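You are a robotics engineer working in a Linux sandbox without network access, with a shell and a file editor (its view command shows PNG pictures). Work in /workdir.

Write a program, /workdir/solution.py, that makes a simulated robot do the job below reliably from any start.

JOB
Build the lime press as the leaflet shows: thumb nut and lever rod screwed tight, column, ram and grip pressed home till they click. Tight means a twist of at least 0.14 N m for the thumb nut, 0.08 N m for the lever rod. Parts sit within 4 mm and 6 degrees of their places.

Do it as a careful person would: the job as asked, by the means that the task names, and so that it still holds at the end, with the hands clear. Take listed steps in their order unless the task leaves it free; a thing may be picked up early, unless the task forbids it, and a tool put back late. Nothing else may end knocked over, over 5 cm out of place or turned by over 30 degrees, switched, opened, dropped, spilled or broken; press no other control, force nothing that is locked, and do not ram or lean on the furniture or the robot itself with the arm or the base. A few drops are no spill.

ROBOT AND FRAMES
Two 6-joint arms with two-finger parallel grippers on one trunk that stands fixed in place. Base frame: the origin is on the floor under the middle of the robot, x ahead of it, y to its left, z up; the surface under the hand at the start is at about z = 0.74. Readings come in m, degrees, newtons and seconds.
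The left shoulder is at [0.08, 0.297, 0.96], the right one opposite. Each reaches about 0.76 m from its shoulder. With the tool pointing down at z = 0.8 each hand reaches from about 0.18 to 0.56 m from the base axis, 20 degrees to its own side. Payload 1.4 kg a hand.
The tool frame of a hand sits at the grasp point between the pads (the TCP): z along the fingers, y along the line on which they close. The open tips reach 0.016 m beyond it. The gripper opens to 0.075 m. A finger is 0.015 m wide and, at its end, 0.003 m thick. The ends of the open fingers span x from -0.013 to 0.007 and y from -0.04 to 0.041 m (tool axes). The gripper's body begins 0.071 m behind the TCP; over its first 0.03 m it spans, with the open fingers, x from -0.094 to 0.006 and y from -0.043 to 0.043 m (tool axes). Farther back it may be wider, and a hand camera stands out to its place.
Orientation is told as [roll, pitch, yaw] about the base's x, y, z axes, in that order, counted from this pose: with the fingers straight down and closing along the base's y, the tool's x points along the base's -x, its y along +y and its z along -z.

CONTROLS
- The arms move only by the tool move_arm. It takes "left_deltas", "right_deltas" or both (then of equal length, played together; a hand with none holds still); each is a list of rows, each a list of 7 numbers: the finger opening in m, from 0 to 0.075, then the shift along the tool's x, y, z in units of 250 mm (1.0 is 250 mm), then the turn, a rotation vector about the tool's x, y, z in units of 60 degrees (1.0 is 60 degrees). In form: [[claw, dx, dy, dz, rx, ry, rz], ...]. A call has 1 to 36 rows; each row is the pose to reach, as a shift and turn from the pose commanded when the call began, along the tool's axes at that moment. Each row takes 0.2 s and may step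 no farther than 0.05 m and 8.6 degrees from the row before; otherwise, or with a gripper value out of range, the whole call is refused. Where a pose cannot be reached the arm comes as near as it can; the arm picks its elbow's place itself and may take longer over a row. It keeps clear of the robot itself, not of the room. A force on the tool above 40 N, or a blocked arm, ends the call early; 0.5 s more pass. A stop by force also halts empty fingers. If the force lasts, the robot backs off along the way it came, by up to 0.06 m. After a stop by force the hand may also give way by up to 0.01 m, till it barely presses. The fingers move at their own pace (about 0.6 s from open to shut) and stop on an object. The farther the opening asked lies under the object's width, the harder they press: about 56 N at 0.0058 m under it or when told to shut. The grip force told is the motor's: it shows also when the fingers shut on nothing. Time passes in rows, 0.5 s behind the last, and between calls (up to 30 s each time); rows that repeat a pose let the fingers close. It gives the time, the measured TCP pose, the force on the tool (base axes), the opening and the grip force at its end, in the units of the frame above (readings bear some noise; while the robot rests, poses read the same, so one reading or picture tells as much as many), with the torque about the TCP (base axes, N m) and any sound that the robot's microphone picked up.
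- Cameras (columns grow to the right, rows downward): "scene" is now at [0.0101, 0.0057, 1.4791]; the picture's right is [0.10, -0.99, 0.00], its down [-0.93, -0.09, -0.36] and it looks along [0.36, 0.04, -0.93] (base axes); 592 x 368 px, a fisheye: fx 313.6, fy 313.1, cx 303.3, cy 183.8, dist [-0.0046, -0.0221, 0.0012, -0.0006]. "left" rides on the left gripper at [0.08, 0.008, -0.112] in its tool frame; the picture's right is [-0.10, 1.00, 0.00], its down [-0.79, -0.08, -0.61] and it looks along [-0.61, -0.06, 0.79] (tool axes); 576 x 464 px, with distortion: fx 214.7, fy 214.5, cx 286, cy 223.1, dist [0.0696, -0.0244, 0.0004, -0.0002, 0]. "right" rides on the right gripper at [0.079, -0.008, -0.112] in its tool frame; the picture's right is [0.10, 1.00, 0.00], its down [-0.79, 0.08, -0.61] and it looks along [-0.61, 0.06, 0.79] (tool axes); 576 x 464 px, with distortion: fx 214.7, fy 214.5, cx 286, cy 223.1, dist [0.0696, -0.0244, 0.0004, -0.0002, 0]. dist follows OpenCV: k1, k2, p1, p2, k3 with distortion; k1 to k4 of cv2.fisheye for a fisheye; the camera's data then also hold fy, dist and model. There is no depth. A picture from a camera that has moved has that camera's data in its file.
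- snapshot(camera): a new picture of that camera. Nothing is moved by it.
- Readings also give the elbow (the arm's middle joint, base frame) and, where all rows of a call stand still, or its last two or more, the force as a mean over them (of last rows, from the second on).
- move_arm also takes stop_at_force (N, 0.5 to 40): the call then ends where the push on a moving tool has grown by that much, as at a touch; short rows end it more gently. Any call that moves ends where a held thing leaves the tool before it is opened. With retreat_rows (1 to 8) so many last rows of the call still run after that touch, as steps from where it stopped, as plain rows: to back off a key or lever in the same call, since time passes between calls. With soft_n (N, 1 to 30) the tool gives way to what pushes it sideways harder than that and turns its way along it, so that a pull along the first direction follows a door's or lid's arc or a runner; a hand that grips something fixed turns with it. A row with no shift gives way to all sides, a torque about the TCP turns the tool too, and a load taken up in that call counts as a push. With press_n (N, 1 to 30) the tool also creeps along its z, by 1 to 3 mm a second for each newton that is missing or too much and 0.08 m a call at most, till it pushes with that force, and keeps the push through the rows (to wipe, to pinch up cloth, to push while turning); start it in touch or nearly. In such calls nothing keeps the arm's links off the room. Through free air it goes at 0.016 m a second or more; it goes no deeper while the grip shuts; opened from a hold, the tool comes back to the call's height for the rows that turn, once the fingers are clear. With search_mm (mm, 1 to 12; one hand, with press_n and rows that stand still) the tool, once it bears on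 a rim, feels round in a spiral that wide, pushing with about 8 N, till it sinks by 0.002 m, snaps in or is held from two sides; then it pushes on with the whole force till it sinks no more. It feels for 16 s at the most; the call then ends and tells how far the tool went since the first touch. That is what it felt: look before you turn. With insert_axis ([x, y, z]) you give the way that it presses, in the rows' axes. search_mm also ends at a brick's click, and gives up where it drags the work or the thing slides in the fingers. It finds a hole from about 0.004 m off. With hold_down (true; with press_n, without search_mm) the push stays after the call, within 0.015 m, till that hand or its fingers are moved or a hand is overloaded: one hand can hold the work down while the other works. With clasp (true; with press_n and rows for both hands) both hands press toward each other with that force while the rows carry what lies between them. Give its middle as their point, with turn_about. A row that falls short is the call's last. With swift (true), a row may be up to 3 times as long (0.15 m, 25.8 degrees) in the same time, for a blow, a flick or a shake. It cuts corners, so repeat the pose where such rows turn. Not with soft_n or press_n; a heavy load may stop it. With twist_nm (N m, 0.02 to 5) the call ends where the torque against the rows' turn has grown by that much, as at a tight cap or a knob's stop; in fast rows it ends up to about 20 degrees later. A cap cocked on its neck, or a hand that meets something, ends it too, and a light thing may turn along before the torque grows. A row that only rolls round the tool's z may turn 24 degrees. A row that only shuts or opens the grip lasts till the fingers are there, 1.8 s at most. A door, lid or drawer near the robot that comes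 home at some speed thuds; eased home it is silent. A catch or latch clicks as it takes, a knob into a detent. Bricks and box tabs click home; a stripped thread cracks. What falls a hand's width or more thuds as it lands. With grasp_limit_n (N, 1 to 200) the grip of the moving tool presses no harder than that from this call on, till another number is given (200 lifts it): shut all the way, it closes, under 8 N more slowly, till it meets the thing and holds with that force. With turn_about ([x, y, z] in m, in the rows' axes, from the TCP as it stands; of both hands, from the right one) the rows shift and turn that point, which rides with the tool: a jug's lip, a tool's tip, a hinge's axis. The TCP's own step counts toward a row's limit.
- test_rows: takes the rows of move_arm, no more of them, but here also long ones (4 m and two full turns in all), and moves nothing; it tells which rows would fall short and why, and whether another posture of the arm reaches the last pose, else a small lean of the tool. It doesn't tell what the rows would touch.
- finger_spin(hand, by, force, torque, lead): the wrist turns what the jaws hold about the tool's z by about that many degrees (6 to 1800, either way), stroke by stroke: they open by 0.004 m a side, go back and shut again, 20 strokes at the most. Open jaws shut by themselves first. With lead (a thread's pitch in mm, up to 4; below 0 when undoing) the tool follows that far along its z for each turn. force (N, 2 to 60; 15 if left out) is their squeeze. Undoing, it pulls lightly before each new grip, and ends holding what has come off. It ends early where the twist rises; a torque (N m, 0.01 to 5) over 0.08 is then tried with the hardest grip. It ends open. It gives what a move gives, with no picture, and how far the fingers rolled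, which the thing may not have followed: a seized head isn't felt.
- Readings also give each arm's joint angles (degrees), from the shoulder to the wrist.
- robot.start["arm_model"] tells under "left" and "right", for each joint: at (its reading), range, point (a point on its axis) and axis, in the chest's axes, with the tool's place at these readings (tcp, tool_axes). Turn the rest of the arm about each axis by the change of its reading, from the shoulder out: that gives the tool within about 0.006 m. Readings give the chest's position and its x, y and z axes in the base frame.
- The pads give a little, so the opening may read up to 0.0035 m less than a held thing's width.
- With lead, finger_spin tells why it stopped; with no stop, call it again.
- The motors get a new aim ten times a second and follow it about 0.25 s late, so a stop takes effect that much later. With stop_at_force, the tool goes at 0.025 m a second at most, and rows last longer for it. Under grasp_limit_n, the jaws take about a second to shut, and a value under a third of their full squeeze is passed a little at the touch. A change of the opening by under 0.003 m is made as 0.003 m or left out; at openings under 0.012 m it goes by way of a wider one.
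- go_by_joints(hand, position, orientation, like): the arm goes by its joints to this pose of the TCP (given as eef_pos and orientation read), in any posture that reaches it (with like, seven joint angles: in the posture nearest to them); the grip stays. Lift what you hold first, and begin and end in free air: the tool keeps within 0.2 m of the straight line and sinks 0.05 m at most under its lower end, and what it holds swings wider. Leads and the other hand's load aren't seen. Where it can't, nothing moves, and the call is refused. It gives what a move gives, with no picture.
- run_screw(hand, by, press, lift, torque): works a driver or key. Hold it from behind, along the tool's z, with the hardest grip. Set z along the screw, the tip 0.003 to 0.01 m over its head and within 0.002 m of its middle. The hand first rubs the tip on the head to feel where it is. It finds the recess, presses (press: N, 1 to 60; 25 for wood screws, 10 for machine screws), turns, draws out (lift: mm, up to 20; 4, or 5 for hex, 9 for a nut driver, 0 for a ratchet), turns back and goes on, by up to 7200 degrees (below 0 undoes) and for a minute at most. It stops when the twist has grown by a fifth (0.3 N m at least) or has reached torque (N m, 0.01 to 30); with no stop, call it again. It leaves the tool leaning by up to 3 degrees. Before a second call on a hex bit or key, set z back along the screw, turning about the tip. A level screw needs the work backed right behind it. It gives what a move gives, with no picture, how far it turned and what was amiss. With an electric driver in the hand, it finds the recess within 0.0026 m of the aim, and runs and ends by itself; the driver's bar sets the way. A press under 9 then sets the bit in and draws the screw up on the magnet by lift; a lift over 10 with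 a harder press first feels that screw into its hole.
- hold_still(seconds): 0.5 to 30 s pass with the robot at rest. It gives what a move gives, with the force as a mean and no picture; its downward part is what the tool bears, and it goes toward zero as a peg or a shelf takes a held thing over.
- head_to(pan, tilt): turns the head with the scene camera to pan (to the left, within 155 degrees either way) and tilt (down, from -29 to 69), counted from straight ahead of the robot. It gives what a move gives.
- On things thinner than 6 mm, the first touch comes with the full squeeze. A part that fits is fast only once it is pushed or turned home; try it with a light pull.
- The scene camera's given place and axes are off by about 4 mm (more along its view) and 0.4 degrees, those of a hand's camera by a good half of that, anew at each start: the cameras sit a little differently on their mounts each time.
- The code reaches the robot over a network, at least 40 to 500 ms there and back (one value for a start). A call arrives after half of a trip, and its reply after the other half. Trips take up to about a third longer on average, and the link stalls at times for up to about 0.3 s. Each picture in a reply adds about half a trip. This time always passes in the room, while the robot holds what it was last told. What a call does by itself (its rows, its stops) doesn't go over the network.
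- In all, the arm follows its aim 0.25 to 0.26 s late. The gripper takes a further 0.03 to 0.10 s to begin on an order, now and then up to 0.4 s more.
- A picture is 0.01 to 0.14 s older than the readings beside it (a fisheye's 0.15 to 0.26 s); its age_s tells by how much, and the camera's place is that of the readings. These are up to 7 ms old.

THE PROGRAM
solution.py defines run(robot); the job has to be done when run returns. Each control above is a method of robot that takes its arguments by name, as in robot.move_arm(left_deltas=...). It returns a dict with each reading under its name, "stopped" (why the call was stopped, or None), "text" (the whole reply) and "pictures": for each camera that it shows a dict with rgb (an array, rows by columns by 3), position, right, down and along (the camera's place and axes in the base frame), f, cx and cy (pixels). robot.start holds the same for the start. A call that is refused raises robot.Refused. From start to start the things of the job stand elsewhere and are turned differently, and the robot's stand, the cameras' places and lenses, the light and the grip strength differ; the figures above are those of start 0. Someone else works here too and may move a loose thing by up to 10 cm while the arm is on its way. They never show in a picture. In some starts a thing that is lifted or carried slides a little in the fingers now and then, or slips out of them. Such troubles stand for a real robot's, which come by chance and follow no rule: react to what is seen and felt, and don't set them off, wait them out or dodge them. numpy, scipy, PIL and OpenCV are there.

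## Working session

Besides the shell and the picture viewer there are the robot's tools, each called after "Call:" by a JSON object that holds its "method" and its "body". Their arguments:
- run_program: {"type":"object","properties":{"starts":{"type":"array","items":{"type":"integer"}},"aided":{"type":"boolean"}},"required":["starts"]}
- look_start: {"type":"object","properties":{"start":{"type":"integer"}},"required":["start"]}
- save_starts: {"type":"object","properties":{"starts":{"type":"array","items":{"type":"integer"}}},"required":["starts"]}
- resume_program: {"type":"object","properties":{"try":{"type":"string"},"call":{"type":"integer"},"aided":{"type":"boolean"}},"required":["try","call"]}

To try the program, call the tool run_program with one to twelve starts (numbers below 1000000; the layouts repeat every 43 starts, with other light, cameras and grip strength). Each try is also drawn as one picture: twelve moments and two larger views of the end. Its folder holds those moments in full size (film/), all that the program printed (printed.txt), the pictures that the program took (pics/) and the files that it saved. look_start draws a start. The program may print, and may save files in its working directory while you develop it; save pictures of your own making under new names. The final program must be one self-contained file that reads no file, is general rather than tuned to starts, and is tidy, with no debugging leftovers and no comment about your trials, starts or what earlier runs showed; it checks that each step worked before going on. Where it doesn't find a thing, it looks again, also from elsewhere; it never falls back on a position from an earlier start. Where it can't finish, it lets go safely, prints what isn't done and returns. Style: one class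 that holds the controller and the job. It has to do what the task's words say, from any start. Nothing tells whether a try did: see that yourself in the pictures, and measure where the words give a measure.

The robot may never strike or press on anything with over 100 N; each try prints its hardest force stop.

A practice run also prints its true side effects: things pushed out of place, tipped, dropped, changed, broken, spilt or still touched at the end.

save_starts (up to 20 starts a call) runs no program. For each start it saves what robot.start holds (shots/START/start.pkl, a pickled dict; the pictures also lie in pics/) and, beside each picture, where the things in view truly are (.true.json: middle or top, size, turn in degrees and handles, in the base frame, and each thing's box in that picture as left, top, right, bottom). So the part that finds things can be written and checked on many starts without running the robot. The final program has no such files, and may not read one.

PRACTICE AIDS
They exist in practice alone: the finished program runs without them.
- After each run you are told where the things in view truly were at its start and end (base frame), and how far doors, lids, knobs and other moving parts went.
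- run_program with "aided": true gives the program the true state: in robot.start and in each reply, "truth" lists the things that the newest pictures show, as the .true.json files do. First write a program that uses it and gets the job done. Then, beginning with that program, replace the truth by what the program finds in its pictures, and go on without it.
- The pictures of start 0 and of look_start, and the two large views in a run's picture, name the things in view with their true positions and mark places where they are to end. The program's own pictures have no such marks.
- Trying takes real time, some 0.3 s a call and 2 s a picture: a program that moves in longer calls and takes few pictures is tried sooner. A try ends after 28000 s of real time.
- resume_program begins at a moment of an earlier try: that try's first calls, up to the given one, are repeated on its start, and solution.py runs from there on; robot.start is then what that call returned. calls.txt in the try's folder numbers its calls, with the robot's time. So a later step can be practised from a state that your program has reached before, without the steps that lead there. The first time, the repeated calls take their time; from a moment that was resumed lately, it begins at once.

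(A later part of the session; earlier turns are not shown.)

```bash
cd /workdir && sed -n 260,502p src/d_job.py; cat src/e_find.py
```

```text
            if max(norm(error[:2]), np.abs(error[2:]).max()) < 1:
                break
            reluctance = np.diag([12.0, 6, 12, 1, 1, 2]) / DEG ** 2
            change = np.linalg.solve(slope.T @ slope + reluctance, slope.T @ error)
            wanted = np.abs(change) > np.array([0.12, 0.12, 0.12, 0.03, 0.03, 0.15]) * DEG
            change[wanted] = np.linalg.solve((slope.T @ slope + reluctance)[np.ix_(wanted, wanted)],
                                             (slope.T @ error)[wanted])
            heading = np.where(wanted, np.sign(change), arm.heading)
            aim = arm.aim + wanted * change + (heading - arm.heading) * lead
            arm.heading, lead = heading, np.where(heading * arm.heading < 0, 0.7 * lead, lead)
            self.send(arm, [aim])
        extra = arm.aim - self.holding(arm, arm.q) - arm.heading * (arm.friction + PLAY)
        arm.bias += np.clip(0.5 * extra, -DEG / 3, DEG / 3)

    def dipped(self, q, depth):
        """The posture in which the shoulder alone has lowered the tool by depth."""
        return q - np.eye(6)[1] * depth / jacobian(q)[2, 1]

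    def set_fingers(self, arm, opening, **options):
        """Opens the fingers, or shuts them till they press."""
        arm.opening = opening
        for _ in range(3):
            self.send(arm, [arm.aim] * 2, **options)
            if abs(self.width(arm) - opening) < 3 * MM or not opening and self.reply[arm.side + "_gripper_force"] > 15:
                break

    # -------------------------------------------------------------- keeping clear

    def bodies(self, names=None):
        return [(SHAPES[name], T) for name, T in self.things.items() if names is None or name in names]

    def balls(self, arm, q, opening, load=None, calibration=None):
        """Centres (by posture) and radii of balls that cover the arm, its hand and a (shape, pose) load."""
        hand = hand_balls(round(opening, 3))
        if load:
            hand = np.vstack([hand, np.c_[apply(load[1], load[0].skin), np.zeros(len(load[0].skin))]])
        calibration = arm.calibration if calibration is None else calibration
        tools = self.tool(arm, q, calibration)
        links = np.einsum("nkij,kj->nki", self.links(arm, q, calibration)[:, LINK_BALLS[:, 0].astype(int), :3],
                          np.c_[LINK_BALLS[:, 1:4] * MM, np.ones(len(LINK_BALLS))])
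        centres = hand[:, :3] @ tools[:, :3, :3].transpose(0, 2, 1) + tools[:, None, :3, 3]
        return np.concatenate([centres, links], 1), np.r_[hand[:, 3], LINK_BALLS[:, 4] * MM]

    def load(self, arm):
        return arm.held and (SHAPES[arm.held.name], arm.held.pose)

    def clearance(self, arm, q, opening=None, load=None, without=(), table=True, alone=False):
        """Least distance, up to 5 cm, from everything else in each of these postures.

        The robot guards its trunk by its motors' angles, for open fingers and with a margin; that counts too.
        """
        centres, radii = self.balls(arm, q, OPEN, calibration=0 * USUAL)
        gaps = [least_gap(centres, radii + 5 * MM, [(TRUNK, np.eye(4))])]
        centres, radii = self.balls(arm, q, self.width(arm) if opening is None else opening, load)
        trunk = TRUNK, arm.shoulder @ twist(arm.calibration[:6]) @ inv(arm.shoulder)
        gaps.append(least_gap(centres, radii, [*self.bodies(set(self.things) - set(without)), *self.clutter, trunk]))
        if table:
            gaps.append((centres[..., 2] - TABLE - radii).min(1))
        if not alone:
            partner = self.other(arm)
            others, sizes = self.balls(partner, partner.q[None], self.width(partner), self.load(partner))
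            for big in (sizes > 0.03, sizes <= 0.03):
                apart = cKDTree(others[0][big]).query(centres, distance_upper_bound=0.16)[0]
                gaps.append((apart - sizes[big].max() - radii - 0.01).min(1))
        return np.min(gaps, 0)

    def joint_line(self, start, goal):
        """Postures from start to goal, close enough for one row each."""
        tools = chain(np.linspace(start, goal, 9))[:, 6]
        length = max(norm(np.diff(tools[:, :3, 3], axis=0)).sum() / 0.028, np.abs(goal - start).max() / (5 * DEG))
        return np.linspace(start, goal, 2 + int(length))[1:]

    def route(self, arm, goal):
        """A clear path of joint angles to the goal: the direct one, or the shortest detour found."""
        start, load = arm.q, self.load(arm)
        ends = np.array([start, goal])
        tight, tips = 0.8 * self.clearance(arm, ends, load=load) - 2 * MM, chain(ends)[:, 6, :3, 3]

        def slack(postures, margin):
            """Clearance beyond the margin, which is less near a tight start or goal."""
            away = norm(chain(postures)[:, 6, None, :3, 3] - tips)
            return self.clearance(arm, postures, load=load) - np.minimum(margin, (tight + 0.2 * away).min(1))

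        def through(stops, margin):
            path = np.vstack([self.joint_line(a, b) for a, b in zip((start, *stops), (*stops, goal))])
            clear = leeway(path).min() > min(0, leeway(start)) - DEG and all(
                slack(path[k::4], margin).min() > 0 for k in range(min(4, len(path))))
            return path if clear else None

        path = through((), 0.032)
        for margin, scatter in itertools.product((0.032, 0.018), (0.03, 0.05, 0.08, 0.12, 0.16, 0.22)):
            if path is not None:
                break
            share = np.tile([[0.0], [1.0]], (100, 1)) + self.random.normal(0, 0.3, (200, 1))
            tools = self.tool(arm, start + np.clip(share, 0, 1) * (goal - start))
            tools[:, :3, 3] += scatter * (self.random.normal(0, 0.7, (200, 3)) + (-0.2, 0, 0.7))
            tools = np.array([T @ twist(np.r_[0, 0, 0, self.random.normal(0, 2 * scatter, 3)]) for T in tools])
            stops = self.solve(arm, tools)
            good = leeway(stops) > 0
            good[good] = slack(stops[good], margin) > 0.004
            detours = [(stop,) for stop in stops[good]]
            detours += list(zip(stops[0::2][good[0::2]], stops[1::2][good[1::2]]))
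            detours.sort(key=lambda way: norm(np.diff([start, *way, goal], axis=0) * [2, 2, 2, 1, 1, 0.5]).sum())
            path = next((found for way in detours[:60] if (found := through(way, margin)) is not None), None)
        if path is None:
            raise Trouble(f"no clear way for the {arm.side} arm")
        gaps = self.clearance(arm, np.vstack([start, path]), load=load)
        rows = np.ceil(0.044 / np.maximum(np.minimum(gaps[1:], gaps[:-1]), 0.015)).astype(int)
        return np.vstack([np.linspace(a, b, count + 1)[1:] for a, b, count in zip([start, *path], path, rows)])

    def travel(self, arm, goal):
        """Goes round all obstacles to a tool pose."""
        arm.trim, arm.watching = np.eye(4), False
        q = self.solve(arm, goal)
        if leeway(q) < -DEG:
            raise Trouble(f"the {arm.side} arm cannot reach that far")
        path = self.route(arm, q)
        last = path[-2] if len(path) > 1 else arm.q
        self.drive(arm, np.vstack([path[:-1], last + (q - last) * np.array([[0.55], [0.85], [1]])]), learn=True)
        if not arm.anchored:
            self.anchor(arm)

    def park(self, arm):
        """Draws the arm back to its own side, out of the way and of the head camera's view."""
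        side = 1 if arm.side == "left" else -1
        goal = tool_pose((0.2, side * 0.56, 1.04), side * 55 * DEG, 35 * DEG)
        if norm(self.tool(arm)[:3, 3] - goal[:3, 3]) > 0.03:
            self.travel(arm, goal)

    # -------------------------------------------------------------- looking

    def look(self, arm):
        """A picture from a hand's camera, with the camera's true pose and the hands blocked out."""
        view = make_view(self.robot.snapshot(camera=arm.side)["pictures"][arm.side])
        read = posture(inv(arm.shoulder) @ view.pose @ inv(arm.mount))
        arm.q = np.clip(arm.q, read - PLAY, read + PLAY)
        view.arm, view.pose = arm, self.tool(arm) @ self.camera(arm)
        for each in self.arms.values():
            block_out_hand(view, self.tool(each), self.width(each))
        return view

    def find_fingers(self, arm, picture):
        """Measures how the fingers sit before the hand's camera."""
        view = make_view(picture)
        view.pose = arm.mount
        seen = fit(view, [(finger_outline(self.width(arm)), np.eye(4))], np.eye(4),
                   spread(np.array([2, 2, 3.2]), 0.2))
        if seen.share > 0.5:
            arm.fingers = twist(seen.step)
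        return seen.share > 0.5

    def places(self):
        """Where everything is, held things too."""
        return {**self.things, **{arm.held.name: self.tool(arm) @ arm.held.pose
                                  for arm in self.arms.values() if arm.held}}

    def fit_things(self, view, names, frame, cov, places=None):
        places = places or self.places()
        return fit(view, [(SHAPES[name], places[name]) for name in names], frame, cov,
                   [(SHAPES[name], T) for name, T in places.items() if name not in names and name in SHAPES])

    def measure(self, views, frame, doubts, touching=None):
        """Corrects the poses of parts, and of the hands that look, against the rest of the press.

        doubts holds a covariance for each part, as a twist of frame. The result holds the corrected places,
        the doubts that are left, the fits of each part in all views, and which parts were recognised.
        """
        cameras = [view.arm for view in views]
        keys = [arm.side for arm in cameras] + list(doubts)
        riders = {**dict.fromkeys(self.racked, "holder"), **{arm.held.name: arm.side for arm in cameras if arm.held}}
        moves = {key: np.kron([other in (key, riders.get(key)) for other in keys], np.eye(6)) for key in keys}
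        cov = block_diag(*(self.doubt(arm, frame, arm is touching) for arm in cameras), *doubts.values())
        places = {**self.places(), **{arm.side: self.tool(arm) for arm in cameras}}
        fits, found = {name: [] for name in ("base", *doubts)}, set()
        for view, name in itertools.product(views, fits):
            mix = moves.get(name, 0) - moves[view.arm.side]
            view.pose = places[view.arm.side] @ self.camera(view.arm)
            error = (2.5 if riders.get(name) == view.arm.side else 0.9) * MM
            prior = mix @ cov @ mix.T + range_doubt(view, SHAPES[name], places[name], frame, error)
            names = [each for each in self.group(name) if each == name or each not in doubts]
            seen = self.fit_things(view, names, frame, prior, places)
            fits[name].append(seen)
            if seen.share > 0.27 and seen.count >= 25:
                found.add(name)
                gain = cov @ mix.T @ np.linalg.inv(prior)
                cov = cov - gain @ (prior - np.linalg.inv(seen.info + np.linalg.inv(prior))) @ gain.T
                places.update({key: nudged(places[key], frame, moves[key] @ gain @ seen.step) for key in keys})
        left = {key: cov[6 * k:6 * k + 6, 6 * k:6 * k + 6] for k, key in enumerate(keys)}
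        return Record(places={key: places[key] for key in keys}, doubts=left, fits=fits, found=found)

    def believe(self, places):
        """Takes over the measured poses of hands and parts."""
        for side, arm in self.arms.items():
            if side in places:
                arm.trim = twist(untwist(arm.trim @ inv(self.tool(arm)) @ places[side]))
            if arm.held and arm.held.name in places:
                arm.held.pose = inv(self.tool(arm)) @ places[arm.held.name]
        for name, T in places.items():
            if name in self.things:
                self.note(name, self.within_play(name, T) if name in self.built else T)

    def within_play(self, name, T):
        """The nearest pose that a part can have in its seat."""
        seat = self.things["base"] @ PARTS[name].seat
        return seat @ twist(np.clip(untwist(inv(seat) @ T), -SEAT_PLAY, SEAT_PLAY))

    def viewpoints(self, arm, point, distances, pitches, rolls=(0,)):
        """Reachable postures in which the hand's camera has a free view of a point."""
        tools = []
        for azimuth, pitch, roll, far in itertools.product(range(-120, 121, 15), pitches, rolls, distances):
            turn = tool_pose((0, 0, 0), azimuth * DEG, pitch * DEG) @ upright(0, 0, 0, roll * DEG)
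            tools.append(shifted(turn, point - apply(turn, arm.mount[:3, 3] + far * np.array([-0.26, 0, 0.966]))))
        q = self.solve(arm, np.array(tools))
        q = q[leeway(q) > 6 * DEG]
        return q[self.clearance(arm, q, OPEN) > 0.035] if len(q) else q

    def calibrate(self, arm):
        """Looks at the base from where the arm's errors are least known; gives the pictures."""
        base, taken = self.things["base"], []
        choices = self.viewpoints(arm, apply(base, (0, 0, 0.02)), (0.24, 0.33), (0, 15, 30, 45), (-60, 0, 60))
        while len(arm.sightings) < 7:
            if not len(choices) or len(taken) > 14:
                raise Trouble(f"the {arm.side} hand's camera does not find the base")
            slopes = self.sensitivity(arm, choices, base) / np.sqrt(np.diag(JITTER))[:, None]
            unknown = np.einsum("nij,jk,nik->n", slopes, arm.cov, slopes)
            best = np.argmax(unknown) if arm.sightings else np.argmin(norm(choices - choices.mean(0)))
            q, choices = choices[best], np.delete(choices, best, 0)
            try:
                self.travel(arm, self.tool(arm, q))
            except Trouble:
                continue
            view, cov = self.look(arm), self.doubt(arm, base)
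            taken.append((view, arm.q))
            seen = self.fit_things(view, ["base"], base, cov)
            if seen.share > 0.35 and seen.count > 150:
                held_back = np.linalg.solve(seen.info + 0.02 * np.linalg.inv(cov), np.linalg.solve(cov, seen.step))
                tool = base @ inv(twist(seen.step + held_back)) @ inv(base) @ self.tool(arm)
                noise = carried(np.linalg.inv(seen.info), inv(tool) @ base) + JITTER
                arm.sightings.append((arm.q, tool, np.linalg.inv(noise)))
                self.recalibrate(arm)
        for view, q in taken:
            view.pose = self.tool(arm, q) @ self.camera(arm)
        return [view for view, _ in taken]

    # -------------------------------------------------------------- finding things

    def overview(self, pan=0):
        """A picture of the table from the head, with the arms blocked out."""
        if abs(self.reply["head pan, tilt"] - np.array([pan, 58])).max() > 1:
            self.take_reply(self.robot.head_to(pan=pan, tilt=58))
            self.take_reply(self.robot.hold_still(seconds=0.5))
        view = make_view(self.robot.snapshot(camera="scene")["pictures"]["scene"])
        for arm in self.arms.values():
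            block_out_hand(view, self.tool(arm), self.width(arm))
        return view

    def guesses(self, view, name):
        """The poses in which a thing best explains the patches that nothing else does; if handled, toppled ones too."""
        base, form, material = self.bench, SHAPES[name], MATERIAL[name]
        known = self.bodies(set(self.things) - set(self.group(name)) - self.lost)
        shown = open_table(view, base, [*known, (TRUNK, np.eye(4))])
        if shown.mean() < 0.03:
            return []
        symmetry = PARTS[name].symmetry if name in PARTS else 1
        rests = resting_poses(form, symmetry)
        usual = rests[name == "grip"]
        rests = rests if name in self.handled else [usual]
        found = []
        for patch, rest in itertools.product(patches(materials(view, base)[material] & shown), rests):
            span = 360 if abs(rest[2, 2]) < 0.99 else 360 // symmetry if symmetry else 1
            odds = UPTURNED.get(name, 0) * (rest[2, 2] < -0.5) - 0.1 * (rest is not usual)
            trials = [(*overlay(view, patch, shown, form, upright(0, 0, 0, yaw * DEG) @ rest,
                                0.005 if material == "steel" else np.inf), yaw) for yaw in range(0, span, 10)]
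            for _ in range(3 if rest is usual else 9):
                overlap, T, yaw = max(trials, key=lambda trial: trial[0], default=(0, None, 0))
                if overlap + odds > 0.25 and (name != "holder" or T[:3, 0] @ (T - base)[:3, 3] > 0):
                    favour = min(overlap, 0.6 if name in self.handled else 1) + odds
                    found.append(Record(overlap=overlap + odds, favour=favour, pose=T))
                trials = [trial for trial in trials if abs(wrap(trial[2] - yaw, span)) > 25]
        return sorted(found, key=lambda guess: -guess.overlap)[:12 * len(rests)]

    def resting_doubt(self, name, T, mm):
        """Covariance for a thing that can only shift and turn on the table, or lean in a socket."""
        spins = name not in PARTS or PARTS[name].symmetry or abs(T[2, 2]) < 0.99
        lean = 0.01 if is_on_table(SHAPES[name], T) else 3
        return spread(np.array([mm, mm, 0.1]), np.array([lean, lean, 1.5 * mm if spins else 0.01]))

    def confirm(self, name, T, views):
        """Refines a pose in the hand pictures that show it best; gives it with the share of its edges found."""
        form, others = SHAPES[name], self.bodies(set(self.things) - set(self.group(name)))
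        rays = [view.pose[:3, 3] - apply(T, form.middle) for view in views]
        worth = [len(visible_edges(view, [(form, T)], others)) * abs(ray[2]) ** 0.5 / norm(ray) ** 1.5
                 for view, ray in zip(views, rays)]
        cov, shares = self.resting_doubt(name, T, 6), []
        for k in np.argsort(worth)[::-1][:4]:
            frame, prior = pose(apply(T, form.middle)), cov + spread(1.3, 0.1)
            bodies = [(SHAPES[each], T @ at) for each, at in self.group(name).items()]
            seen = fit(views[k], bodies, frame, prior, others)
            if seen.count:
                gain = cov @ np.linalg.inv(prior)
                T = nudged(T, frame, gain @ seen.step)
                cov = cov - gain @ (prior - np.linalg.inv(seen.info + np.linalg.inv(prior))) @ gain.T
                shares.append(seen.share)
        return Record(pose=T, share=sum(shares) / max(len(shares), min(2, len(views))))

    def best_guess(self, name, guesses, views):
        """The guess that the hand pictures bear out best, with a score; its pose is None if none is good."""
        best, form = Record(score=0.5, pose=None, sure=False), SHAPES[name]
        stands = self.bodies({"base", "holder"} - {name} - self.lost)
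        for guess in guesses if views else ():
            seen = self.confirm(name, guess.pose, views)
            seen.score, seen.sure = seen.share + 0.3 * guess.favour, seen.share > SURE[MATERIAL[name]]
            buried = least_gap(apply(seen.pose, form.skin)[None], 0, stands)[0] < -5 * MM
            if seen.score > best.score and seen.share > 0.28 and not (buried and is_on_table(form, seen.pose)):
                best = seen
        return best

    def group(self, name):
        """The things that move along with this one, and their places on it."""
        return {name: np.eye(4), **{"holder": self.racked, "base": self.built}.get(name, {})}

    def carrier(self, name):
        return "holder" if name in self.racked else name

    def lose(self, name, why):
        """Notes that a thing has to be searched for; gives the trouble to raise."""
        self.lost.add(self.carrier(name))
        return Trouble(why)

    def note(self, name, T):
        """Records where a thing is, if that is known."""
        if T is not None:
            self.things.update({each: T @ at for each, at in self.group(name).items()})

    def survey(self):
        """Finds the base, calibrates both arms on it and finds all the parts."""
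        for arm in self.arms.values():
            self.find_fingers(arm, self.robot.start["pictures"][arm.side])
            self.anchor(arm)
            self.slide(arm, tool_pose((*self.tool(arm)[:2, 3], 1.05), 0, 30 * DEG), 0.03)
        for arm in self.arms.values():
            self.park(arm)
        for pan in (0, 15, -15):
            view = self.overview(pan)
            base = find_base(view)
            if base is not None:
                break
        else:
            raise Trouble("the base is nowhere to be seen")
        self.bench = self.things["base"] = base
        self.note("leaflet", find_leaflet(view, base))
        for guess in self.guesses(view, "holder")[:1]:
            self.note("holder", guess.pose)
        self.clutter, pictures = [(NEIGHBOURS, base), (shape([box(400, 450, 0, 40, 140, 40)]), base)], []
        for arm in self.arms.values():
            pictures += self.calibrate(arm)
            self.park(arm)
        view = self.overview(pan)
        for name in LOOSE:
            best = self.best_guess(name, self.guesses(view, name), pictures)
            self.note(name, best.pose)
            if not best.sure:
                self.persist(self.search, name)
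        self.clutter.pop()

    def peek(self, point):
        """Pictures of a point from each free hand that gets there."""
        views = []
        for arm in (arm for arm in self.arms.values() if not arm.held):
            choices = self.viewpoints(arm, point, (0.24, 0.3, 0.38), (-15, 0, 15, 30, 45, 60))
            eyes = (self.tool(arm, choices) @ arm.mount)[:, :3, 3] - point if len(choices) else np.zeros((0, 3))
            for k in np.argsort(-eyes[:, 2] / norm(eyes) ** 2)[:3]:
                try:
                    arm.opening = OPEN
                    self.travel(arm, self.tool(arm, choices[k]))
                except Trouble:
                    continue
                views.append(self.look(arm))
                self.park(arm)
                break
        return views

    def haunts(self, name):
        """Where a lost thing may be apart from the bare table: at its last place, in the holder or on the press."""
        places = [self.things[name]] if name in self.things else []
        if name in IN_HOLDER:
            places.append(self.things["holder"] @ IN_HOLDER[name])
        if name in PARTS and len(self.built) == list(PARTS).index(name):
            places.append(self.dropped_in(name))
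        return [Record(overlap=0.5, favour=0.6, pose=T) for T in places]

    def search(self, name):
        """Looks for a thing from the head, then from near by at each likely spot, and at last all over the table."""
        for arm in self.arms.values():
            self.park(arm)
        best, middle = self.best_guess(name, [], []), SHAPES[name].middle
        for pan in (0, 12, -12):
            guesses, spots = self.guesses(self.overview(pan), name), []
            guesses = sorted(guesses + self.haunts(name), key=lambda guess: -guess.overlap)
            sweep = apply(self.bench, [(x, 0.3 * np.sign(pan), 0) for x in (0.12, -0.1)])
            for spot in [*(apply(guess.pose, middle) for guess in guesses), *sweep]:
                if best.sure or len(spots) > 5 or any(norm(spot - other) < 0.08 for other in spots):
                    continue
                spots.append(spot)
                views = self.peek(spot)
                near = guesses + [guess for view in views for guess in self.guesses(view, name)]
                near = [guess for guess in near if norm(apply(guess.pose, middle) - spot) < 0.18]
                best = max(best, self.best_guess(name, near, views), key=lambda guess: guess.score)
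            if best.pose is not None:
                break
        else:
            self.lost |= {each for each in LOOSE if MATERIAL[each] == MATERIAL[name]} - set(self.built)
            raise Trouble(f"the {name} is nowhere to be seen")
        self.note(name, best.pose)
        self.lost.discard(name)
        if name in IN_HOLDER and norm((self.things["holder"] @ IN_HOLDER[name] - best.pose)[:3, 3]) < 0.012:
            self.racked[name] = inv(self.things["holder"]) @ best.pose

    def sight_part(self, arm, name):
        """Measures a resting part, and the hand against it, from close by."""
        view, loose = self.look(arm), self.carrier(name)
        T, tries = self.things[loose], []
        frame = pose(apply(T, SHAPES[loose].middle))
        doubts = {loose: self.resting_doubt(loose, T, 4) + spread(np.array([0, 0, 1.5]), 0.3)}
        play = spread(np.array([1, 1, 0.3]), 1.5 if name in self.handled else 0.3)
        doubts.setdefault(name, carried(play, inv(frame) @ self.things[name]))
        for turn in (0, 30, -30) if name == "sleeve" else (0, 180) if tilt_of(T) > 1 else (0,):
            self.note(loose, nudged(T, frame, np.r_[np.zeros(5), turn * DEG]))
            tries.append(self.measure([view], frame, doubts))
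        self.note(loose, T)
        seen = max(tries, key=lambda seen: seen.fits[loose][0].share)
        if seen.fits[loose][0].share < RECOGNISED[MATERIAL[loose]]:
            raise self.lose(name, f"the {loose} is not where it was")
        self.believe(seen.places)
```

```bash
cd /workdir && sed -n 1,330p src/e_job.py
```

```text
    # -------------------------------------------------------------- choosing how to hold a part

    def holds(self, name):
        """The ways to hold a part, each with the tool's pose in the part's frame; a lying part takes shallow ones."""
        spec, found, lying = PARTS[name], [], tilt_of(self.things[name]) > 0.3
        grasps = [(*each[:5], depth * MM) for each in spec.grasps for depth in (9, 12.5)] if lying else spec.grasps
        for (k, (x, y, z, floor, width, depth)), pitch, azimuth in itertools.product(
                enumerate(grasps), PITCHES + FROM_BELOW * int(lying), range(0, 360, 90 if spec.symmetry else 15)):
            tool = tool_pose((x, y, z), azimuth * DEG, pitch * DEG) @ pose((MM, 0, -depth))
            tool[2, 3] += max(0, floor - apply(tool, finger_slices(0)[0, 0])[:, 2].min())
            if fits_in_hand(SHAPES[name], tool, width + 0.002):
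                found.append(Record(tool=tool, square=tool, width=width, opening=min(OPEN, width + 0.02),
                                    kind=(k, pitch, azimuth if spec.symmetry == 1 else 0), cost=0.05 * k + 4 * abs(x)))
        return found

    def askew(self, name, holds, skews):
        """The holds with the tool tilted and turned; the part lines up with the fingers as they shut."""
        up, found = self.things[name][2, :3], []
        holds = [hold for hold in holds if abs(up @ hold.tool[:3, 1]) < 0.45 and up @ hold.tool[:3, 2] < 0.3]
        for hold, (tilt, turn) in itertools.product(holds, skews):
            pivot, size = apply(hold.tool, (0, 0, 8 * MM)), np.hypot(1.5 * tilt, turn)
            skew = rotation(turn * DEG * up) @ rotation(tilt * DEG * np.cross(up, hold.tool[:3, 1]))
            grasp = Record(**vars(hold))
            grasp.tool, grasp.cost = pose(pivot, skew) @ pose(-pivot) @ hold.tool, hold.cost + size / 20
            grasp.opening = min(OPEN, hold.opening + 0.4 * MM * size)
            if fits_in_hand(SHAPES[name], grasp.tool, grasp.opening - 0.008):
                found.append(grasp)
        return found

    def rate(self, arm, name, holds, place, lift):
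        """How well each hold can reach a part at this place from above; minus infinity if it cannot."""
        tools = np.repeat(place @ np.reshape([hold.tool for hold in holds], (-1, 1, 4, 4)), 4, 1)
        tools[..., 2, 3] += lift * np.array([0, 0.3, 0.6, 1])
        sensible = (np.abs(tools[:, 0, 2, 1]) < 0.45) & (tools[:, 0, 2, 2] < 0.3)
        room, scores = np.full((2, len(holds)), -np.inf)
        room[sensible] = leeway(self.solve(arm, tools[sensible])).min(1)
        for opening in {hold.opening for hold in holds}:
            good = (room > 3 * DEG) & np.array([hold.opening == opening for hold in holds])
            if good.any():
                q = self.solve(arm, tools[good])
                gap = self.clearance(arm, q.reshape(-1, 6), opening, without=[name], table=False, alone=True)
                gap = gap.reshape(-1, 4).min(1)
                centres, radii = self.balls(arm, q[:, 0], OPEN)
                over = centres[..., 2] - TABLE - np.where(radii > 7.5 * MM, 8 * MM, MM) - radii
                cramped = np.maximum(3 * MM - gap, -2 * over.min(1)) / MM
                worth = np.minimum(room[good] / (25 * DEG), 1) + np.minimum(gap / 0.02, 1)
                scores[good] = np.select([cramped < 0, cramped < 6], [worth, worth - 3 - 0.5 * cramped], -np.inf)
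        lean = np.arctan2(-tools[:, 0, 2, 0], -tools[:, 0, 2, 2]) / DEG
        for side, tool in self.mishaps:
            alike = np.einsum("nij,ij->n", tools[:, 0, :3, :3], tool[:3, :3]) > 1 + 2 * np.cos(25 * DEG)
            scores -= 0.5 * (side == arm.side) * alike * (norm(tools[:, 0, :3, 3] - tool[:3, 3]) < 0.1)
        return scores - np.abs(lean - 25) / 90 - 2 * np.abs(tools[:, 0, 2, 1]) - [hold.cost for hold in holds]

    def seat(self, name):
        """Where a part belongs, given where its mate has come to sit."""
        spec = PARTS[name]
        if spec.mate not in self.built:
            return self.things["base"] @ spec.seat
        return self.things[spec.mate] @ inv(PARTS[spec.mate].seat) @ spec.seat

    def dropped_in(self, name):
        """Where a part comes to rest if it is let go in its mate."""
        return self.seat(name) @ pose((PARTS[name].catch * (not self.snapped) + max(0, self.unscrewed[name])) * UP)

    def ratings(self, name, holds, place, lift=LIFT):
        return [self.rate(arm, name, holds, place, lift) for arm in self.arms.values()]

    def pair(self, grasps, takes, holds, gives):
        """The best arm for a move and its holds at both ends, from their ratings."""
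        best = Record(score=-np.inf, stop=None)
        for arm, first, second in zip(self.arms.values(), takes, gives):
            best_of_kind = {holds[k].kind: k for k in np.argsort(second)}
            for take in np.flatnonzero(np.isfinite(first)):
                give = best_of_kind[grasps[take].kind]
                score = first[take] + second[give] + min(first[take], second[give])
                if score > best.score:
                    best = Record(score=score, stop=None, arm=arm, take=grasps[take], give=holds[give])
        return best

    def free_spots(self, name):
        """Places on the table with room around them, the best first."""
        base = self.things["base"]
        spots = bench_grid(self.bench, 0.03)[2:-2, 2:-2].reshape(-1, 3) + 0.005 * UP
        spots = spots[(spots[:, 0] > 0.27) & (spots[:, 0] < 0.52)]
        bodies = self.bodies(set(self.things) - {name}) + self.clutter
        room = np.min([distance(form.solids, apply(inv(T), spots)) for form, T in bodies], 0)
        worth = np.minimum(room, 0.14) - 0.15 * norm(spots[:, :2] - (0.36, np.clip(base[1, 3], -0.05, 0.05)))
        chosen = []
        for k in np.argsort(-worth):
            if room[k] > norm(SHAPES[name].size[:2]) / 2 + 0.015 and all(norm(spots[k] - s) > 0.08 for s in chosen):
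                chosen.append(spots[k])
        return chosen[:8]

    def lift(self, name):
        """How far a part has to rise to be well clear of what it stands in."""
        return 0.045 + SOCKETS[name] if name in self.racked else LIFT

    def foreseen(self, name, holds, place, lift=LIFT):
        """The ratings of holds as they will be at a part's turn, with the parts before it built in."""
        things = self.things
        before = itertools.takewhile(lambda other: other != name, PARTS)
        self.things = {**things, **{other: self.seat(other) for other in before if other not in self.built}}
        ratings = self.ratings(name, holds, place, lift)
        self.things = things
        return ratings

    def stops(self, name):
        """Poses on the table in which to let go of a part, with those that it tips into: as it is, or more upright."""
        form, symmetry, source = SHAPES[name], PARTS[name].symmetry, self.things[name]
        downs = [(-source[2, :3], -source[2, :3])]
        for rest in resting_poses(form, symmetry)[name in (*IN_HOLDER, "grip"):]:
            if 0.3 < tilt_of(source) - tilt_of(rest) < 3:
                downs += [(down, -rest[2, :3]) for down in slants(form, -rest[2, :3], -source[2, :3])]
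        turns = range(0, 360 if tilt_of(source) > 0.3 else 360 // symmetry if symmetry else 1, 30)
        places = [upright(*spot[:2], 0, turn * DEG) for spot in self.free_spots(name) for turn in turns]
        return [Record(pose=T @ laid(form, down), rest=T @ laid(form, rest), cost=1.5 + 4 * norm(down - rest))
                for T in places for down, rest in downs]

    def onward(self, name, holds, gives):
        """The ratings of holds at the seat, raised for those that reach a stop from where it can be reached."""
        ratings = [gives]
        for stop in self.stops(name):
            score = self.pair(holds, self.foreseen(name, holds, stop.rest), holds, gives).score - stop.cost
            if np.isfinite(score):
                ratings.append(np.minimum(self.ratings(name, holds, stop.pose), score / 2) - 1.2)
        return np.max(ratings, 0)

    def way(self, name, grasps, takes, holds, gives, best):
        """The best move, or a better one that leads to a stop on the table."""
        kinds = {grasps[k].kind for k in np.nonzero(np.isfinite(takes))[1]}
        usable = [hold for hold in holds if hold.kind in kinds]
        for stop in self.stops(name) if best.score < 2.6 and usable and name not in self.racked else ():
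            first = self.pair(grasps, takes, usable, self.ratings(name, usable, stop.pose))
            if first.score + 1 - stop.cost > best.score:
                then = self.pair(holds, self.foreseen(name, holds, stop.rest), holds, gives)
                first.score, first.stop = min(first.score + 1, then.score) - stop.cost, stop
                best = max(best, first, key=lambda way: way.score)
        return best

    def plan(self, name, early=False):
        """How to move a part next: to its seat, or else to a place on the table from where that can be done.

        early plans for a part whose turn has not come, and gives None if it can stay where it is till then.
        """
        holds, source = self.holds(name), self.things[name]
        gives = self.foreseen(name, holds, self.seat(name), PARTS[name].clear + 0.025)
        for skews in (SKEWS[:1], SKEWS):
            grasps = self.askew(name, holds, skews)
            takes = self.foreseen(name, grasps, source, self.lift(name))
            direct = self.pair(grasps, takes, holds, gives)
            if early and np.max(takes, initial=0) > 1:
                return None
            if early:
                best = self.way(name, grasps, self.ratings(name, grasps, source), holds, gives, direct)
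                return best if best.stop and best.score > POOR else None
            best = self.way(name, grasps, takes, holds, gives, direct)
            if best.score > POOR or name in self.racked:
                return best
        return self.way(name, grasps, takes, holds, self.onward(name, holds, gives), best)

    # -------------------------------------------------------------- taking a part

    def grasp(self, arm, name, hold):
        """Comes down on a part from above and shuts the fingers on it."""
        goal = self.things[name] @ hold.tool
        self.handled.add(name)
        self.slide(arm, shifted(goal, (LIFT - 0.01) * UP))
        self.slide(arm, shifted(goal, MM * UP), learn=True)
        self.settle(arm, goal, within=0.8 * MM)
        if self.strain(arm) > TOUCH and norm((self.tool(arm) - goal)[:3, 3]) > 3.5 * MM:
            raise self.lose(name, f"the fingers do not get round the {name}")
        self.set_fingers(arm, 0.0, grasp_limit_n=PARTS[name].squeeze)
        if abs(self.width(arm) - hold.width + MM) > 4.5 * MM:
            raise self.lose(name, f"the fingers missed the {name}")
        source = self.things.pop(name)
        taken = twist(untwist(inv(self.tool(arm)) @ goal) * [1, 0, 1, 0, 1, 0]) @ inv(hold.square)
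        arm.held = Record(name=name, pose=taken, taken=taken, cov=IN_HAND, width=self.width(arm), source=source,
                          posture=arm.q, lift=self.lift(name), racked=self.racked.pop(name, None), troubles=0)
        deep = PARTS[name].entry - 4 * MM
        arm.held.entered = self.is_over_seat(arm) and self.height(arm) < deep > 8 * MM

    def take(self, name, plan):
        """Picks a part up as planned; does not if a close look shows it elsewhere, or if it slides in the fingers."""
        arm, expected = plan.arm, self.things[name] @ plan.take.tool
        self.park(self.other(arm))
        arm.opening = plan.take.opening
        self.travel(arm, shifted(expected, LIFT * UP))
        self.sight_part(arm, name)
        change = untwist(inv(expected) @ self.things[name] @ plan.take.tool)
        if norm(change[:3]) > 12 * MM or norm(change[3:]) > 7 * DEG:
            return False
        self.grasp(arm, name, plan.take)
        held = arm.held
        if held.entered:
            return True
        self.raise_load(arm, held.source[2, 3] + held.lift)
        if held.racked is None and norm((held.pose - held.taken)[:3, 3]) > 0.012:
            self.put_back(arm)
            return False
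        held.pose, held.taken = (T @ plan.take.square @ inv(plan.give.tool) for T in (held.pose, held.taken))
        return True

    def raise_load(self, arm, level):
        """Lifts the held part straight up till a look shows it at this level."""
        for _ in range(3):
            rise = level - (self.tool(arm) @ arm.held.pose)[2, 3]
            if rise < 0.01:
                break
            self.slide(arm, shifted(self.tool(arm), rise * UP), learn=True)
            seen = self.check_hold(arm, [self.look(arm)], {})
            if seen.slid:
                arm.held.pose, arm.held.cov = seen.pose, 0.3 * SLID
        arm.held.width = self.width(arm)

    def check_hold(self, arm, views, doubts, touching=False):
        """Measures the held part as it was and as if it had slid in the fingers; gives the likeliest result."""
        held, tool = arm.held, self.tool(arm)
        name, before, trust = held.name, held.pose, 0.1 / len(views)
        sinking = tool[:3, :3].T @ -UP * (1, 0, 1)
        guesses = [(before, held.cov + 0.15 * IN_HAND, trust), (held.taken, IN_HAND, 0.6 * trust)]
        guesses += [(shifted(before, depth * sinking), SLID, 0) for depth in np.arange(0, 0.05, 0.008)
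                    if is_pinched(SHAPES[name], shifted(before, (depth - 4 * MM) * sinking), self.width(arm))]
        results = []
        for held.pose, cov, bonus in guesses:
            seen = self.measure(views, tool, {name: cov, **doubts}, arm if touching else None)
            seen.pose, seen.slid = inv(seen.places[arm.side]) @ seen.places[name], not bonus
            results.append(seen)
            seen.worth = np.mean([(this.share + this.across) / 2 * min(1, 1.3 * this.count / max(first.count, 1))
                                  for this, first in zip(seen.fits[name], results[0].fits[name])])
            off = (seen.places[name] - self.seat(name))[:3, 3]
            sunk = norm(off[:2]) < 0.015 and off[2] < -3 * MM
            possible = seen.worth > 0.35 and not sunk and is_pinched(SHAPES[name], seen.pose, self.width(arm))
            seen.rank = seen.worth + bonus if bonus or possible else 0
        held.pose = before
        return max(results, key=lambda seen: seen.rank)

    def back_off(self, arm, far):
        """Moves the hand up, or else back along its fingers, as steeply as the arm reaches."""
        tool = self.tool(arm)
        ways = np.linspace(UP, -tool[:3, 2], 4)
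        goals = np.array([shifted(tool, far * way / norm(way)) for way in ways])
        self.slide(arm, goals[np.argmax(np.minimum(leeway(self.solve(arm, goals)), 0))])

    def release(self, arm, place, lift=LIFT):
        """Lets go of the held part, which is at this place, and rises."""
        held, arm.held = arm.held, None
        self.things[held.name] = place
        self.set_fingers(arm, min(OPEN, held.width + 0.018))
        self.back_off(arm, lift)

    def put_down(self, arm, goal, place, lift=LIFT):
        """Lowers the tool toward a pose till the held part stands at its place, and lets go."""
        self.travel(arm, shifted(goal, lift * UP))
        self.slide(arm, shifted(goal, (lift - 0.02) * UP), learn=True)
        self.settle(arm, shifted(goal, (lift - 0.02) * UP), within=MM)
        for height in np.arange(lift - 0.025, -0.008, -0.005):
            self.slide(arm, shifted(goal, height * UP), 0.003)
            if self.strain(arm) > 0.75 * TOUCH:
                break
        self.release(arm, place)

    def put_back(self, arm):
        """Sets the held part down where it was taken."""
        held, arm.trim = arm.held, np.eye(4)
        slip = np.eye(4) if held.racked is None else held.taken @ inv(held.pose)
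        self.put_down(arm, self.tool(arm, held.posture) @ slip, held.source, held.lift)
        if held.racked is not None:
            self.racked[held.name] = held.racked

    def fetch(self, name, early=False):
        """Takes a part in a hold that also reaches its seat, setting it down and taking it anew if need be."""
        for _ in range(6):
            if self.carrier(name) in self.lost:
                self.search(self.carrier(name))
            plan = self.plan(name, early)
            if plan is None:
                return None
            if not np.isfinite(plan.score):
                raise self.lose(name, f"neither hand can bring the {name} to its place")
            if self.take(name, plan):
                if plan.stop is None:
                    return plan.arm
                self.put_down(plan.arm, plan.stop.pose @ inv(plan.arm.held.pose), plan.stop.rest)
                if not np.allclose(plan.stop.pose, plan.stop.rest):
                    self.lost.add(name)
        raise Trouble(f"the {name} cannot be brought into a good hold")

    # -------------------------------------------------------------- fitting a part

    def watch(self, watcher, point):
        """Brings the free hand's camera to a new place from where it sees a point across the other's view."""
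        arm = self.other(watcher)
        choices = self.viewpoints(watcher, point, (0.2, 0.25, 0.31, 0.38), (35, 50, 65))
        if not len(choices):
            return
        eyes = (self.tool(watcher, choices) @ watcher.mount)[:, :3, 3] - point
        own = (self.tool(arm) @ arm.mount)[:3, 3] - point
        worth = np.abs(eyes[:, 0] * own[1] - eyes[:, 1] * own[0]) / norm(eyes) ** 1.5 / norm(own[:2])
        stack = point + np.linspace(0, 0.03, 4)[:, None] * UP
        for k, eye in enumerate(eyes + point):
            covered = [hidden(form.solids, apply(inv(T), stack), apply(inv(T), eye), 4 * MM)
                       for form, T in self.bodies() if distance(form.solids, apply(inv(T), point)) > 0.012]
            worth[k] *= (1 - 0.7 * np.any(covered, 0).mean()) * min(1, norm(choices[k] - watcher.q) / (20 * DEG))
        watcher.opening = OPEN
        for k in np.argsort(-worth)[:3]:
            try:
                self.travel(watcher, self.tool(watcher, choices[k]))
                watcher.watching = True
                return
            except Trouble:
                continue

    def pictures(self, arm):
        """Pictures from this hand, and from the other if it watches."""
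        return [self.look(camera) for camera in [arm] + [self.other(arm)] * self.other(arm).watching]

    def sight_load(self, arm, touching=False):
        """Measures the held part and its mate; tells whether the pictures bear the result out."""
        held, mate, doubts = arm.held, PARTS[arm.held.name].mate, {}
        if mate not in ("base", "column"):
            play = spread(np.array([0.4, 0.4, 0.2]), np.array([0.3, 0.3, 0.5 if PARTS[mate].symmetry else 0.01]))
            doubts[mate] = carried(play, inv(self.tool(arm)) @ self.things[mate])
        seen = self.check_hold(arm, self.pictures(arm), doubts, touching)
        if "base" not in seen.found and sum(each.count for each in seen.fits["base"]) > 200:
            raise self.lose("base", "the base is not where it was")
        self.believe(seen.places)
        held.cov = seen.doubts[held.name]
        return seen.worth > 0.33
```

```bash
cd /workdir && sed -n 330,640p src/e_job.py; cat src/z_run.py
```

```text
    def height(self, arm):
        """How far the held part is above its seat."""
        return (self.tool(arm) @ arm.held.pose)[2, 3] - self.seat(arm.held.name)[2, 3]

    def is_over_seat(self, arm):
        return norm((self.tool(arm) @ arm.held.pose - self.seat(arm.held.name))[:2, 3]) < 0.015

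    def over_seat(self, arm, height):
        """The tool's pose with the held part this high above its seat."""
        return self.seat(arm.held.name) @ pose(height * UP) @ inv(arm.held.pose)

    def press(self, arm, force, rows=3):
        """Pushes down with this force, without moving aside."""
        push = self.push(arm, force, arm.q)
        arm.heading = np.clip(push / arm.friction, -1, 1) * [0, 1, 1, 0, 0, 0]
        goal = self.holding(arm, arm.q) + push + arm.heading * arm.friction
        self.send(arm, [*np.linspace(arm.aim, goal, rows + 1)[1:], goal])

    def probe(self, arm, aside):
        """Sets the held part down at its mate's mouth."""
        entry = PARTS[arm.held.name].entry
        entering = self.solve(arm, shifted(self.over_seat(arm, entry), aside))
        hover = self.tool(arm, self.dipped(entering, -3.5 * MM))
        self.slide(arm, hover, 0.004)
        self.settle(arm, hover, (hover @ arm.held.pose)[:3, 3], 0.5 * MM)
        self.drive(arm, np.linspace(arm.q, self.dipped(arm.q, self.height(arm) - entry + 4.5 * MM), 5)[1:])

    def stir(self, arm, aside, radius, force=2.5):
        """Spirals out and back with a light push, so that a part that stands on a rim finds the opening."""
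        tool = shifted(self.over_seat(arm, min(PARTS[arm.held.name].entry, self.height(arm))), aside)
        turn = np.linspace(0, 1, 28)[1:]
        reach = radius * np.minimum(0.3 + turn, 6 * (1 - turn))
        path = self.solve(arm, np.array([shifted(tool, r * np.array([np.cos(a), np.sin(a), 0]))
                                         for r, a in zip(reach, 6 * np.pi * turn)]))
        self.drive(arm, path, self.push(arm, force, arm.q))

    def sinks(self, arm):
        """Whether a light push takes the held part well into a deep mate."""
        spec = PARTS[arm.held.name]
        if spec.entry - spec.thread < 0.012:
            return False
        if spec.entry - self.height(arm) < 4 * MM:
            self.press(arm, 3.5)
        return spec.entry - self.height(arm) > 5.5 * MM

    def has_entered(self, arm, depth):
        """Whether a look shows the held part this deep in the mouth of its mate."""
        trim = arm.trim
        self.sight_load(arm, touching=True)
        entered = PARTS[arm.held.name].entry - self.height(arm) > depth
        arm.trim = arm.trim if entered else trim
        return entered

    def enter(self, arm):
        """Feels the held part into the mouth of its mate."""
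        spec = PARTS[arm.held.name]
        for attempt in range(7):
            aside = np.r_[self.random.normal(0, 0.4 * MM * max(0, attempt - 1), 2), 0]
            self.probe(arm, aside)
            if self.sinks(arm):
                return
            if spec.entry < 0.012 and self.has_entered(arm, 3 * MM):
                return
            self.stir(arm, aside, (3 + min(attempt, 2)) * MM)
            if self.sinks(arm) or self.has_entered(arm, 2 * MM if attempt and spec.entry < 0.012 else 3 * MM):
                return
            self.slide(arm, self.over_seat(arm, spec.entry + 6 * MM), 0.004)
            self.sight_load(arm)
        raise Trouble(f"the {arm.held.name} does not find its way in")

    def bring(self, arm):
        """Carries the held part over its mate and measures both."""
        spec = PARTS[arm.held.name]
        self.travel(arm, self.over_seat(arm, spec.clear + 0.025))
        for _ in range(3):
            self.watch(self.other(arm), apply(self.seat(arm.held.name), (spec.clear + 0.015) * UP))
            if self.sight_load(arm):
                break
        else:
            raise Trouble(f"the {arm.held.name} does not show in the hand as it should")
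        self.slide(arm, self.over_seat(arm, spec.clear + 0.009), 0.005, learn=True)
        self.sight_load(arm)
        if spec.clear > spec.entry:
            self.slide(arm, self.over_seat(arm, spec.entry + 0.006), 0.005)

    def lower(self, arm):
        """Slides the entered part down to its seat, its catch or its thread, easing it where it sticks."""
        spec, force = PARTS[arm.held.name], 1.5
        rest = spec.catch + spec.thread
        for _ in range(16):
            height = self.height(arm)
            if height < rest + (1.5 if force < 5 else 4) * MM:
                return
            if force > 7:
                self.sight_load(arm, touching=True)
                self.slide(arm, self.over_seat(arm, max(rest, self.height(arm)) + 2 * MM), 0.004)
                self.stir(arm, 0, 2.5 * MM, 3.5)
                force = 3
                continue
            goal = max(rest, height - (0.012 if spec.entry - height < 0.025 else 0.03))
            self.slide(arm, self.over_seat(arm, goal), 0.006, push=self.push(arm, force, arm.q))
            force += 0.6 * max(0, self.height(arm) - goal) / MM
        if rest or self.height(arm) > 0.02:
            raise Trouble(f"the {arm.held.name} does not slide down")

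    def centre(self, arm):
        """Brings a lowered part that has much play in its mate onto the axis of the press."""
        place = self.things["base"] @ PARTS[arm.held.name].seat @ pose(2 * MM * UP)
        for _ in range(4):
            self.slide(arm, place @ inv(arm.held.pose), 0.004)
            self.settle(arm, place @ inv(arm.held.pose), place[:3, 3])
            self.sight_load(arm)
            if norm((self.tool(arm) @ arm.held.pose - place)[:2, 3]) < MM:
                return

    def click(self, arm):
        """Presses the held part home, harder each time, till it snaps in."""
        self.set_fingers(arm, 0.0, grasp_limit_n=200)
        for force in (9, 14, 19, 24, 30):
            if self.snapped:
                break
            self.press(arm, force)
        self.press(arm, 0)
        if not self.snapped:
            raise Trouble(f"the {arm.held.name} does not click")

    # -------------------------------------------------------------- screwing

    def swung(self, arm, angles, height):
        """Joint angles with the held part over its seat, turned about its axis by each of these angles."""
        seat = self.seat(arm.held.name)
        return self.solve(arm, np.array([seat @ upright(0, 0, height, a) @ inv(arm.held.pose) for a in angles]))

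    def swing_room(self, arm):
        """How far the hand can turn with the part to either side."""
        angles = np.arange(-70, 71, 5) * DEG
        q = self.swung(arm, angles, 0.002)
        good = leeway(q) > 8 * DEG
        good[good] = self.clearance(arm, q[good], arm.held.width + 0.014, without=["column", "gear head"]) > 0.006
        middle = len(angles) // 2
        below, above = np.argmin(np.r_[good[middle - 1::-1], False]), np.argmin(np.r_[good[middle + 1:], False])
        return angles[middle - below], angles[middle + above]

    def turn_of(self, arm):
        return yaw_of(inv(self.seat(arm.held.name)) @ self.tool(arm) @ arm.held.pose)

    def swing(self, arm, goal, force=0):
        """Turns the hand about the part's axis; gives the twist that it feels against tightening."""
        start, height = self.turn_of(arm), max(0, self.unscrewed[arm.held.name])
        path = self.swung(arm, np.linspace(start, goal, 2 + int(abs(goal - start) / (6 * DEG)))[1:], height)
        self.drive(arm, path, np.array([self.push(arm, force, q) for q in path]))
        return self.reply[arm.side + "_moment"][2]

    def regrip(self, arm, angle, squeeze):
        """Lets go of a screw, turns back and takes it anew."""
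        self.set_fingers(arm, arm.held.width + 0.014)
        self.swing(arm, angle)
        goal = self.tool(arm, self.swung(arm, [angle], max(0, self.unscrewed[arm.held.name]))[0])
        if norm(self.tool(arm)[:3, 3] - goal[:3, 3]) > 2 * MM:
            bias = arm.bias.copy()
            self.settle(arm, goal, within=1.2 * MM)
            arm.bias = bias
        self.set_fingers(arm, 0.0, grasp_limit_n=squeeze)
        if abs(self.width(arm) - arm.held.width) > 3.5 * MM:
            raise Trouble(f"the fingers lost the {arm.held.name}")

    def wind(self, arm, goal):
        """Turns the gripped screw on, with a light push till its thread has taken; gives the twist felt."""
        name, start = arm.held.name, self.turn_of(arm)
        felt = self.swing(arm, goal, 1.5 * (PARTS[name].thread - self.unscrewed[name] < LEAD * np.pi))
        self.unscrewed[name] -= LEAD * (start - self.turn_of(arm))
        return felt

    def screw(self, arm):
        """Runs the entered part down its thread stroke by stroke, near the end in small steps, till it is tight."""
        name, spec = arm.held.name, PARTS[arm.held.name]
        low, high = self.swing_room(arm)
        idle, felt = [IDLE_TWIST] * 3, [0] * 25
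        self.unscrewed[name] = max(self.unscrewed[name], 0)
        while self.unscrewed[name] > -6 * np.pi * LEAD:
            rising, strokes_end = felt[-1] > 0.07, self.unscrewed[name] / LEAD - (high - low)
            if self.turn_of(arm) < low + 3 * DEG:
                self.regrip(arm, high, 200 if rising or strokes_end < 70 * DEG else 25)
            step = 3 * DEG if rising else 8 * DEG if strokes_end < 50 * DEG else np.pi
            felt.append(self.wind(arm, max(low, self.turn_of(arm) - step)) - np.median(idle))
            if not rising and felt[-1] < 0.07:
                idle.append(felt[-1] + np.median(idle))
            if min(felt[-2:]) > 2.5 * spec.tight or np.percentile(felt[-25:], 10) > spec.tight:
                return
        raise Trouble(f"the {name} does not get tight")

    # -------------------------------------------------------------- building

    def is_seated(self, arm, name):
        """Measures a part that was let go on the press and tells whether it sits in its place."""
        spec, form, seat = PARTS[name], SHAPES[name], self.things["base"] @ PARTS[name].seat
        doubt = spread(np.array([1.5, 1.5, 2.5]), np.array([3.5, 3.5, 1 if spec.symmetry else 0.01]))
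        for attempt in range(3):
            for watcher in (arm, self.other(arm)) if attempt else ():
                self.watch(watcher, apply(seat, form.middle))
            views, tries = self.pictures(arm), []
            for self.things[name] in (seat, self.things[name]):
                tries.append(self.measure(views, seat, {name: doubt}))
            seen = max(tries, key=lambda seen: sum(each.share for each in seen.fits[name]))
            off = apply(seen.places[name], form.skin) - apply(seat, form.skin)
            centred = norm(off.mean(0)[:2]) < (2.4 if name == "dome" else 5) * MM
            if name in seen.found and centred and abs(off[:, 2].max()) < 3.5 * MM:
                self.believe({**seen.places, name: self.within_play(name, seen.places[name])})
                return True
        self.things[name] = shifted(seat, np.maximum(off.mean(0), (-1, -1, 0)))
        return False

    def install(self, name):
        """Brings a part into its seat, makes it fast if it clicks or screws, and lets go."""
        spec = PARTS[name]
        if "base" in self.lost:
            self.search("base")
        arm = next((arm for arm in self.arms.values() if arm.held), None) or self.fetch(name)
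        if not arm.held.entered:
            self.bring(arm)
            self.enter(arm)
            arm.held.entered = True
        self.lower(arm)
        if name == "dome":
            self.centre(arm)
        if spec.catch:
            self.click(arm)
        if spec.thread:
            self.screw(arm)
        self.release(arm, self.tool(arm) @ arm.held.pose, 0.05)
        if not self.is_seated(arm, name):
            if not (spec.catch or spec.thread):
                raise Trouble(f"the {name} does not sit in its place")
            self.things[name] = self.seat(name)
        self.built[name], self.snapped = inv(self.things["base"]) @ self.things[name], False

    def check_grip(self, arm):
        """Shuts the fingers on what they should hold; opens them if that is gone, or if they hold nothing."""
        held = arm.held
        if held:
            self.set_fingers(arm, 0.0, grasp_limit_n=PARTS[held.name].squeeze)
        if held and self.width(arm) < min(held.width / 2, 7 * MM):
            self.things[held.name], arm.held = self.dropped_in(held.name) if held.entered else held.source, None
            if not held.entered:
                self.lost.add(held.name)
        if not arm.held and not arm.opening:
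            self.set_fingers(arm, min(OPEN, (held.width if held else self.width(arm)) + 0.02))

    def recover(self, arm):
        """Brings an arm into a safe state after trouble; after the second with one hold, it gives that hold up."""
        self.mishaps.append((arm.side, self.tool(arm)))
        self.check_grip(arm)
        held = arm.held
        if held:
            held.troubles += 1
        if held and held.entered:
            with contextlib.suppress(Trouble):
                self.sight_load(arm, touching=True)
            spec, height = PARTS[held.name], self.height(arm)
            if "base" in self.lost or held.troubles > 1 and height < spec.catch + spec.thread + 4 * MM:
                self.release(arm, self.dropped_in(held.name))
            elif held.troubles > 2 and height < spec.entry - 8 * MM:
                self.release(arm, self.tool(arm) @ held.pose)
            elif held.troubles > 1:
                self.slide(arm, self.over_seat(arm, spec.clear + 0.02), 0.006)
                held.entered = False
            return
        if self.clearance(arm, arm.q[None], load=self.load(arm))[0] < 0.012 or self.strain(arm) > TOUCH:
            self.back_off(arm, 0.045)
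        if held and held.troubles > 1 and held.racked is None:
            self.put_back(arm)
            self.lost.add(held.name)

    def persist(self, step, *arguments):
        """Tries a step several times, putting things in order after each failure."""
        for tries_left in range(7, -1, -1):
            try:
                return step(*arguments)
            except (Trouble, self.robot.Refused) as trouble:
                if not tries_left:
                    raise
                print("Trouble:", trouble)
                for arm in self.arms.values():
                    with contextlib.suppress(Trouble, self.robot.Refused):
                        self.recover(arm)

    def leave(self, arm):
        """Lets go of what the hand still holds, where it cannot fall, and clears the way."""
        self.check_grip(arm)
        if arm.held and arm.held.entered:
            self.release(arm, self.tool(arm) @ arm.held.pose)
        elif arm.held:
            self.put_back(arm)
        self.park(arm)

    def build(self):
        """Does the whole job, or tells what is left of it."""
        try:
            self.survey()
            for name in PARTS:
                if name not in self.racked:
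                    self.persist(self.fetch, name, True)
            for name in PARTS:
                self.persist(self.install, name)
        except (Trouble, self.robot.Refused) as trouble:
            print(f"Giving up, because {trouble}. Not fitted:", ", ".join(n for n in PARTS if n not in self.built))
        for arm in self.arms.values():
            with contextlib.suppress(Trouble, self.robot.Refused):
                self.persist(self.leave, arm)


def run(robot):
    PressBuilder(robot).build()
```

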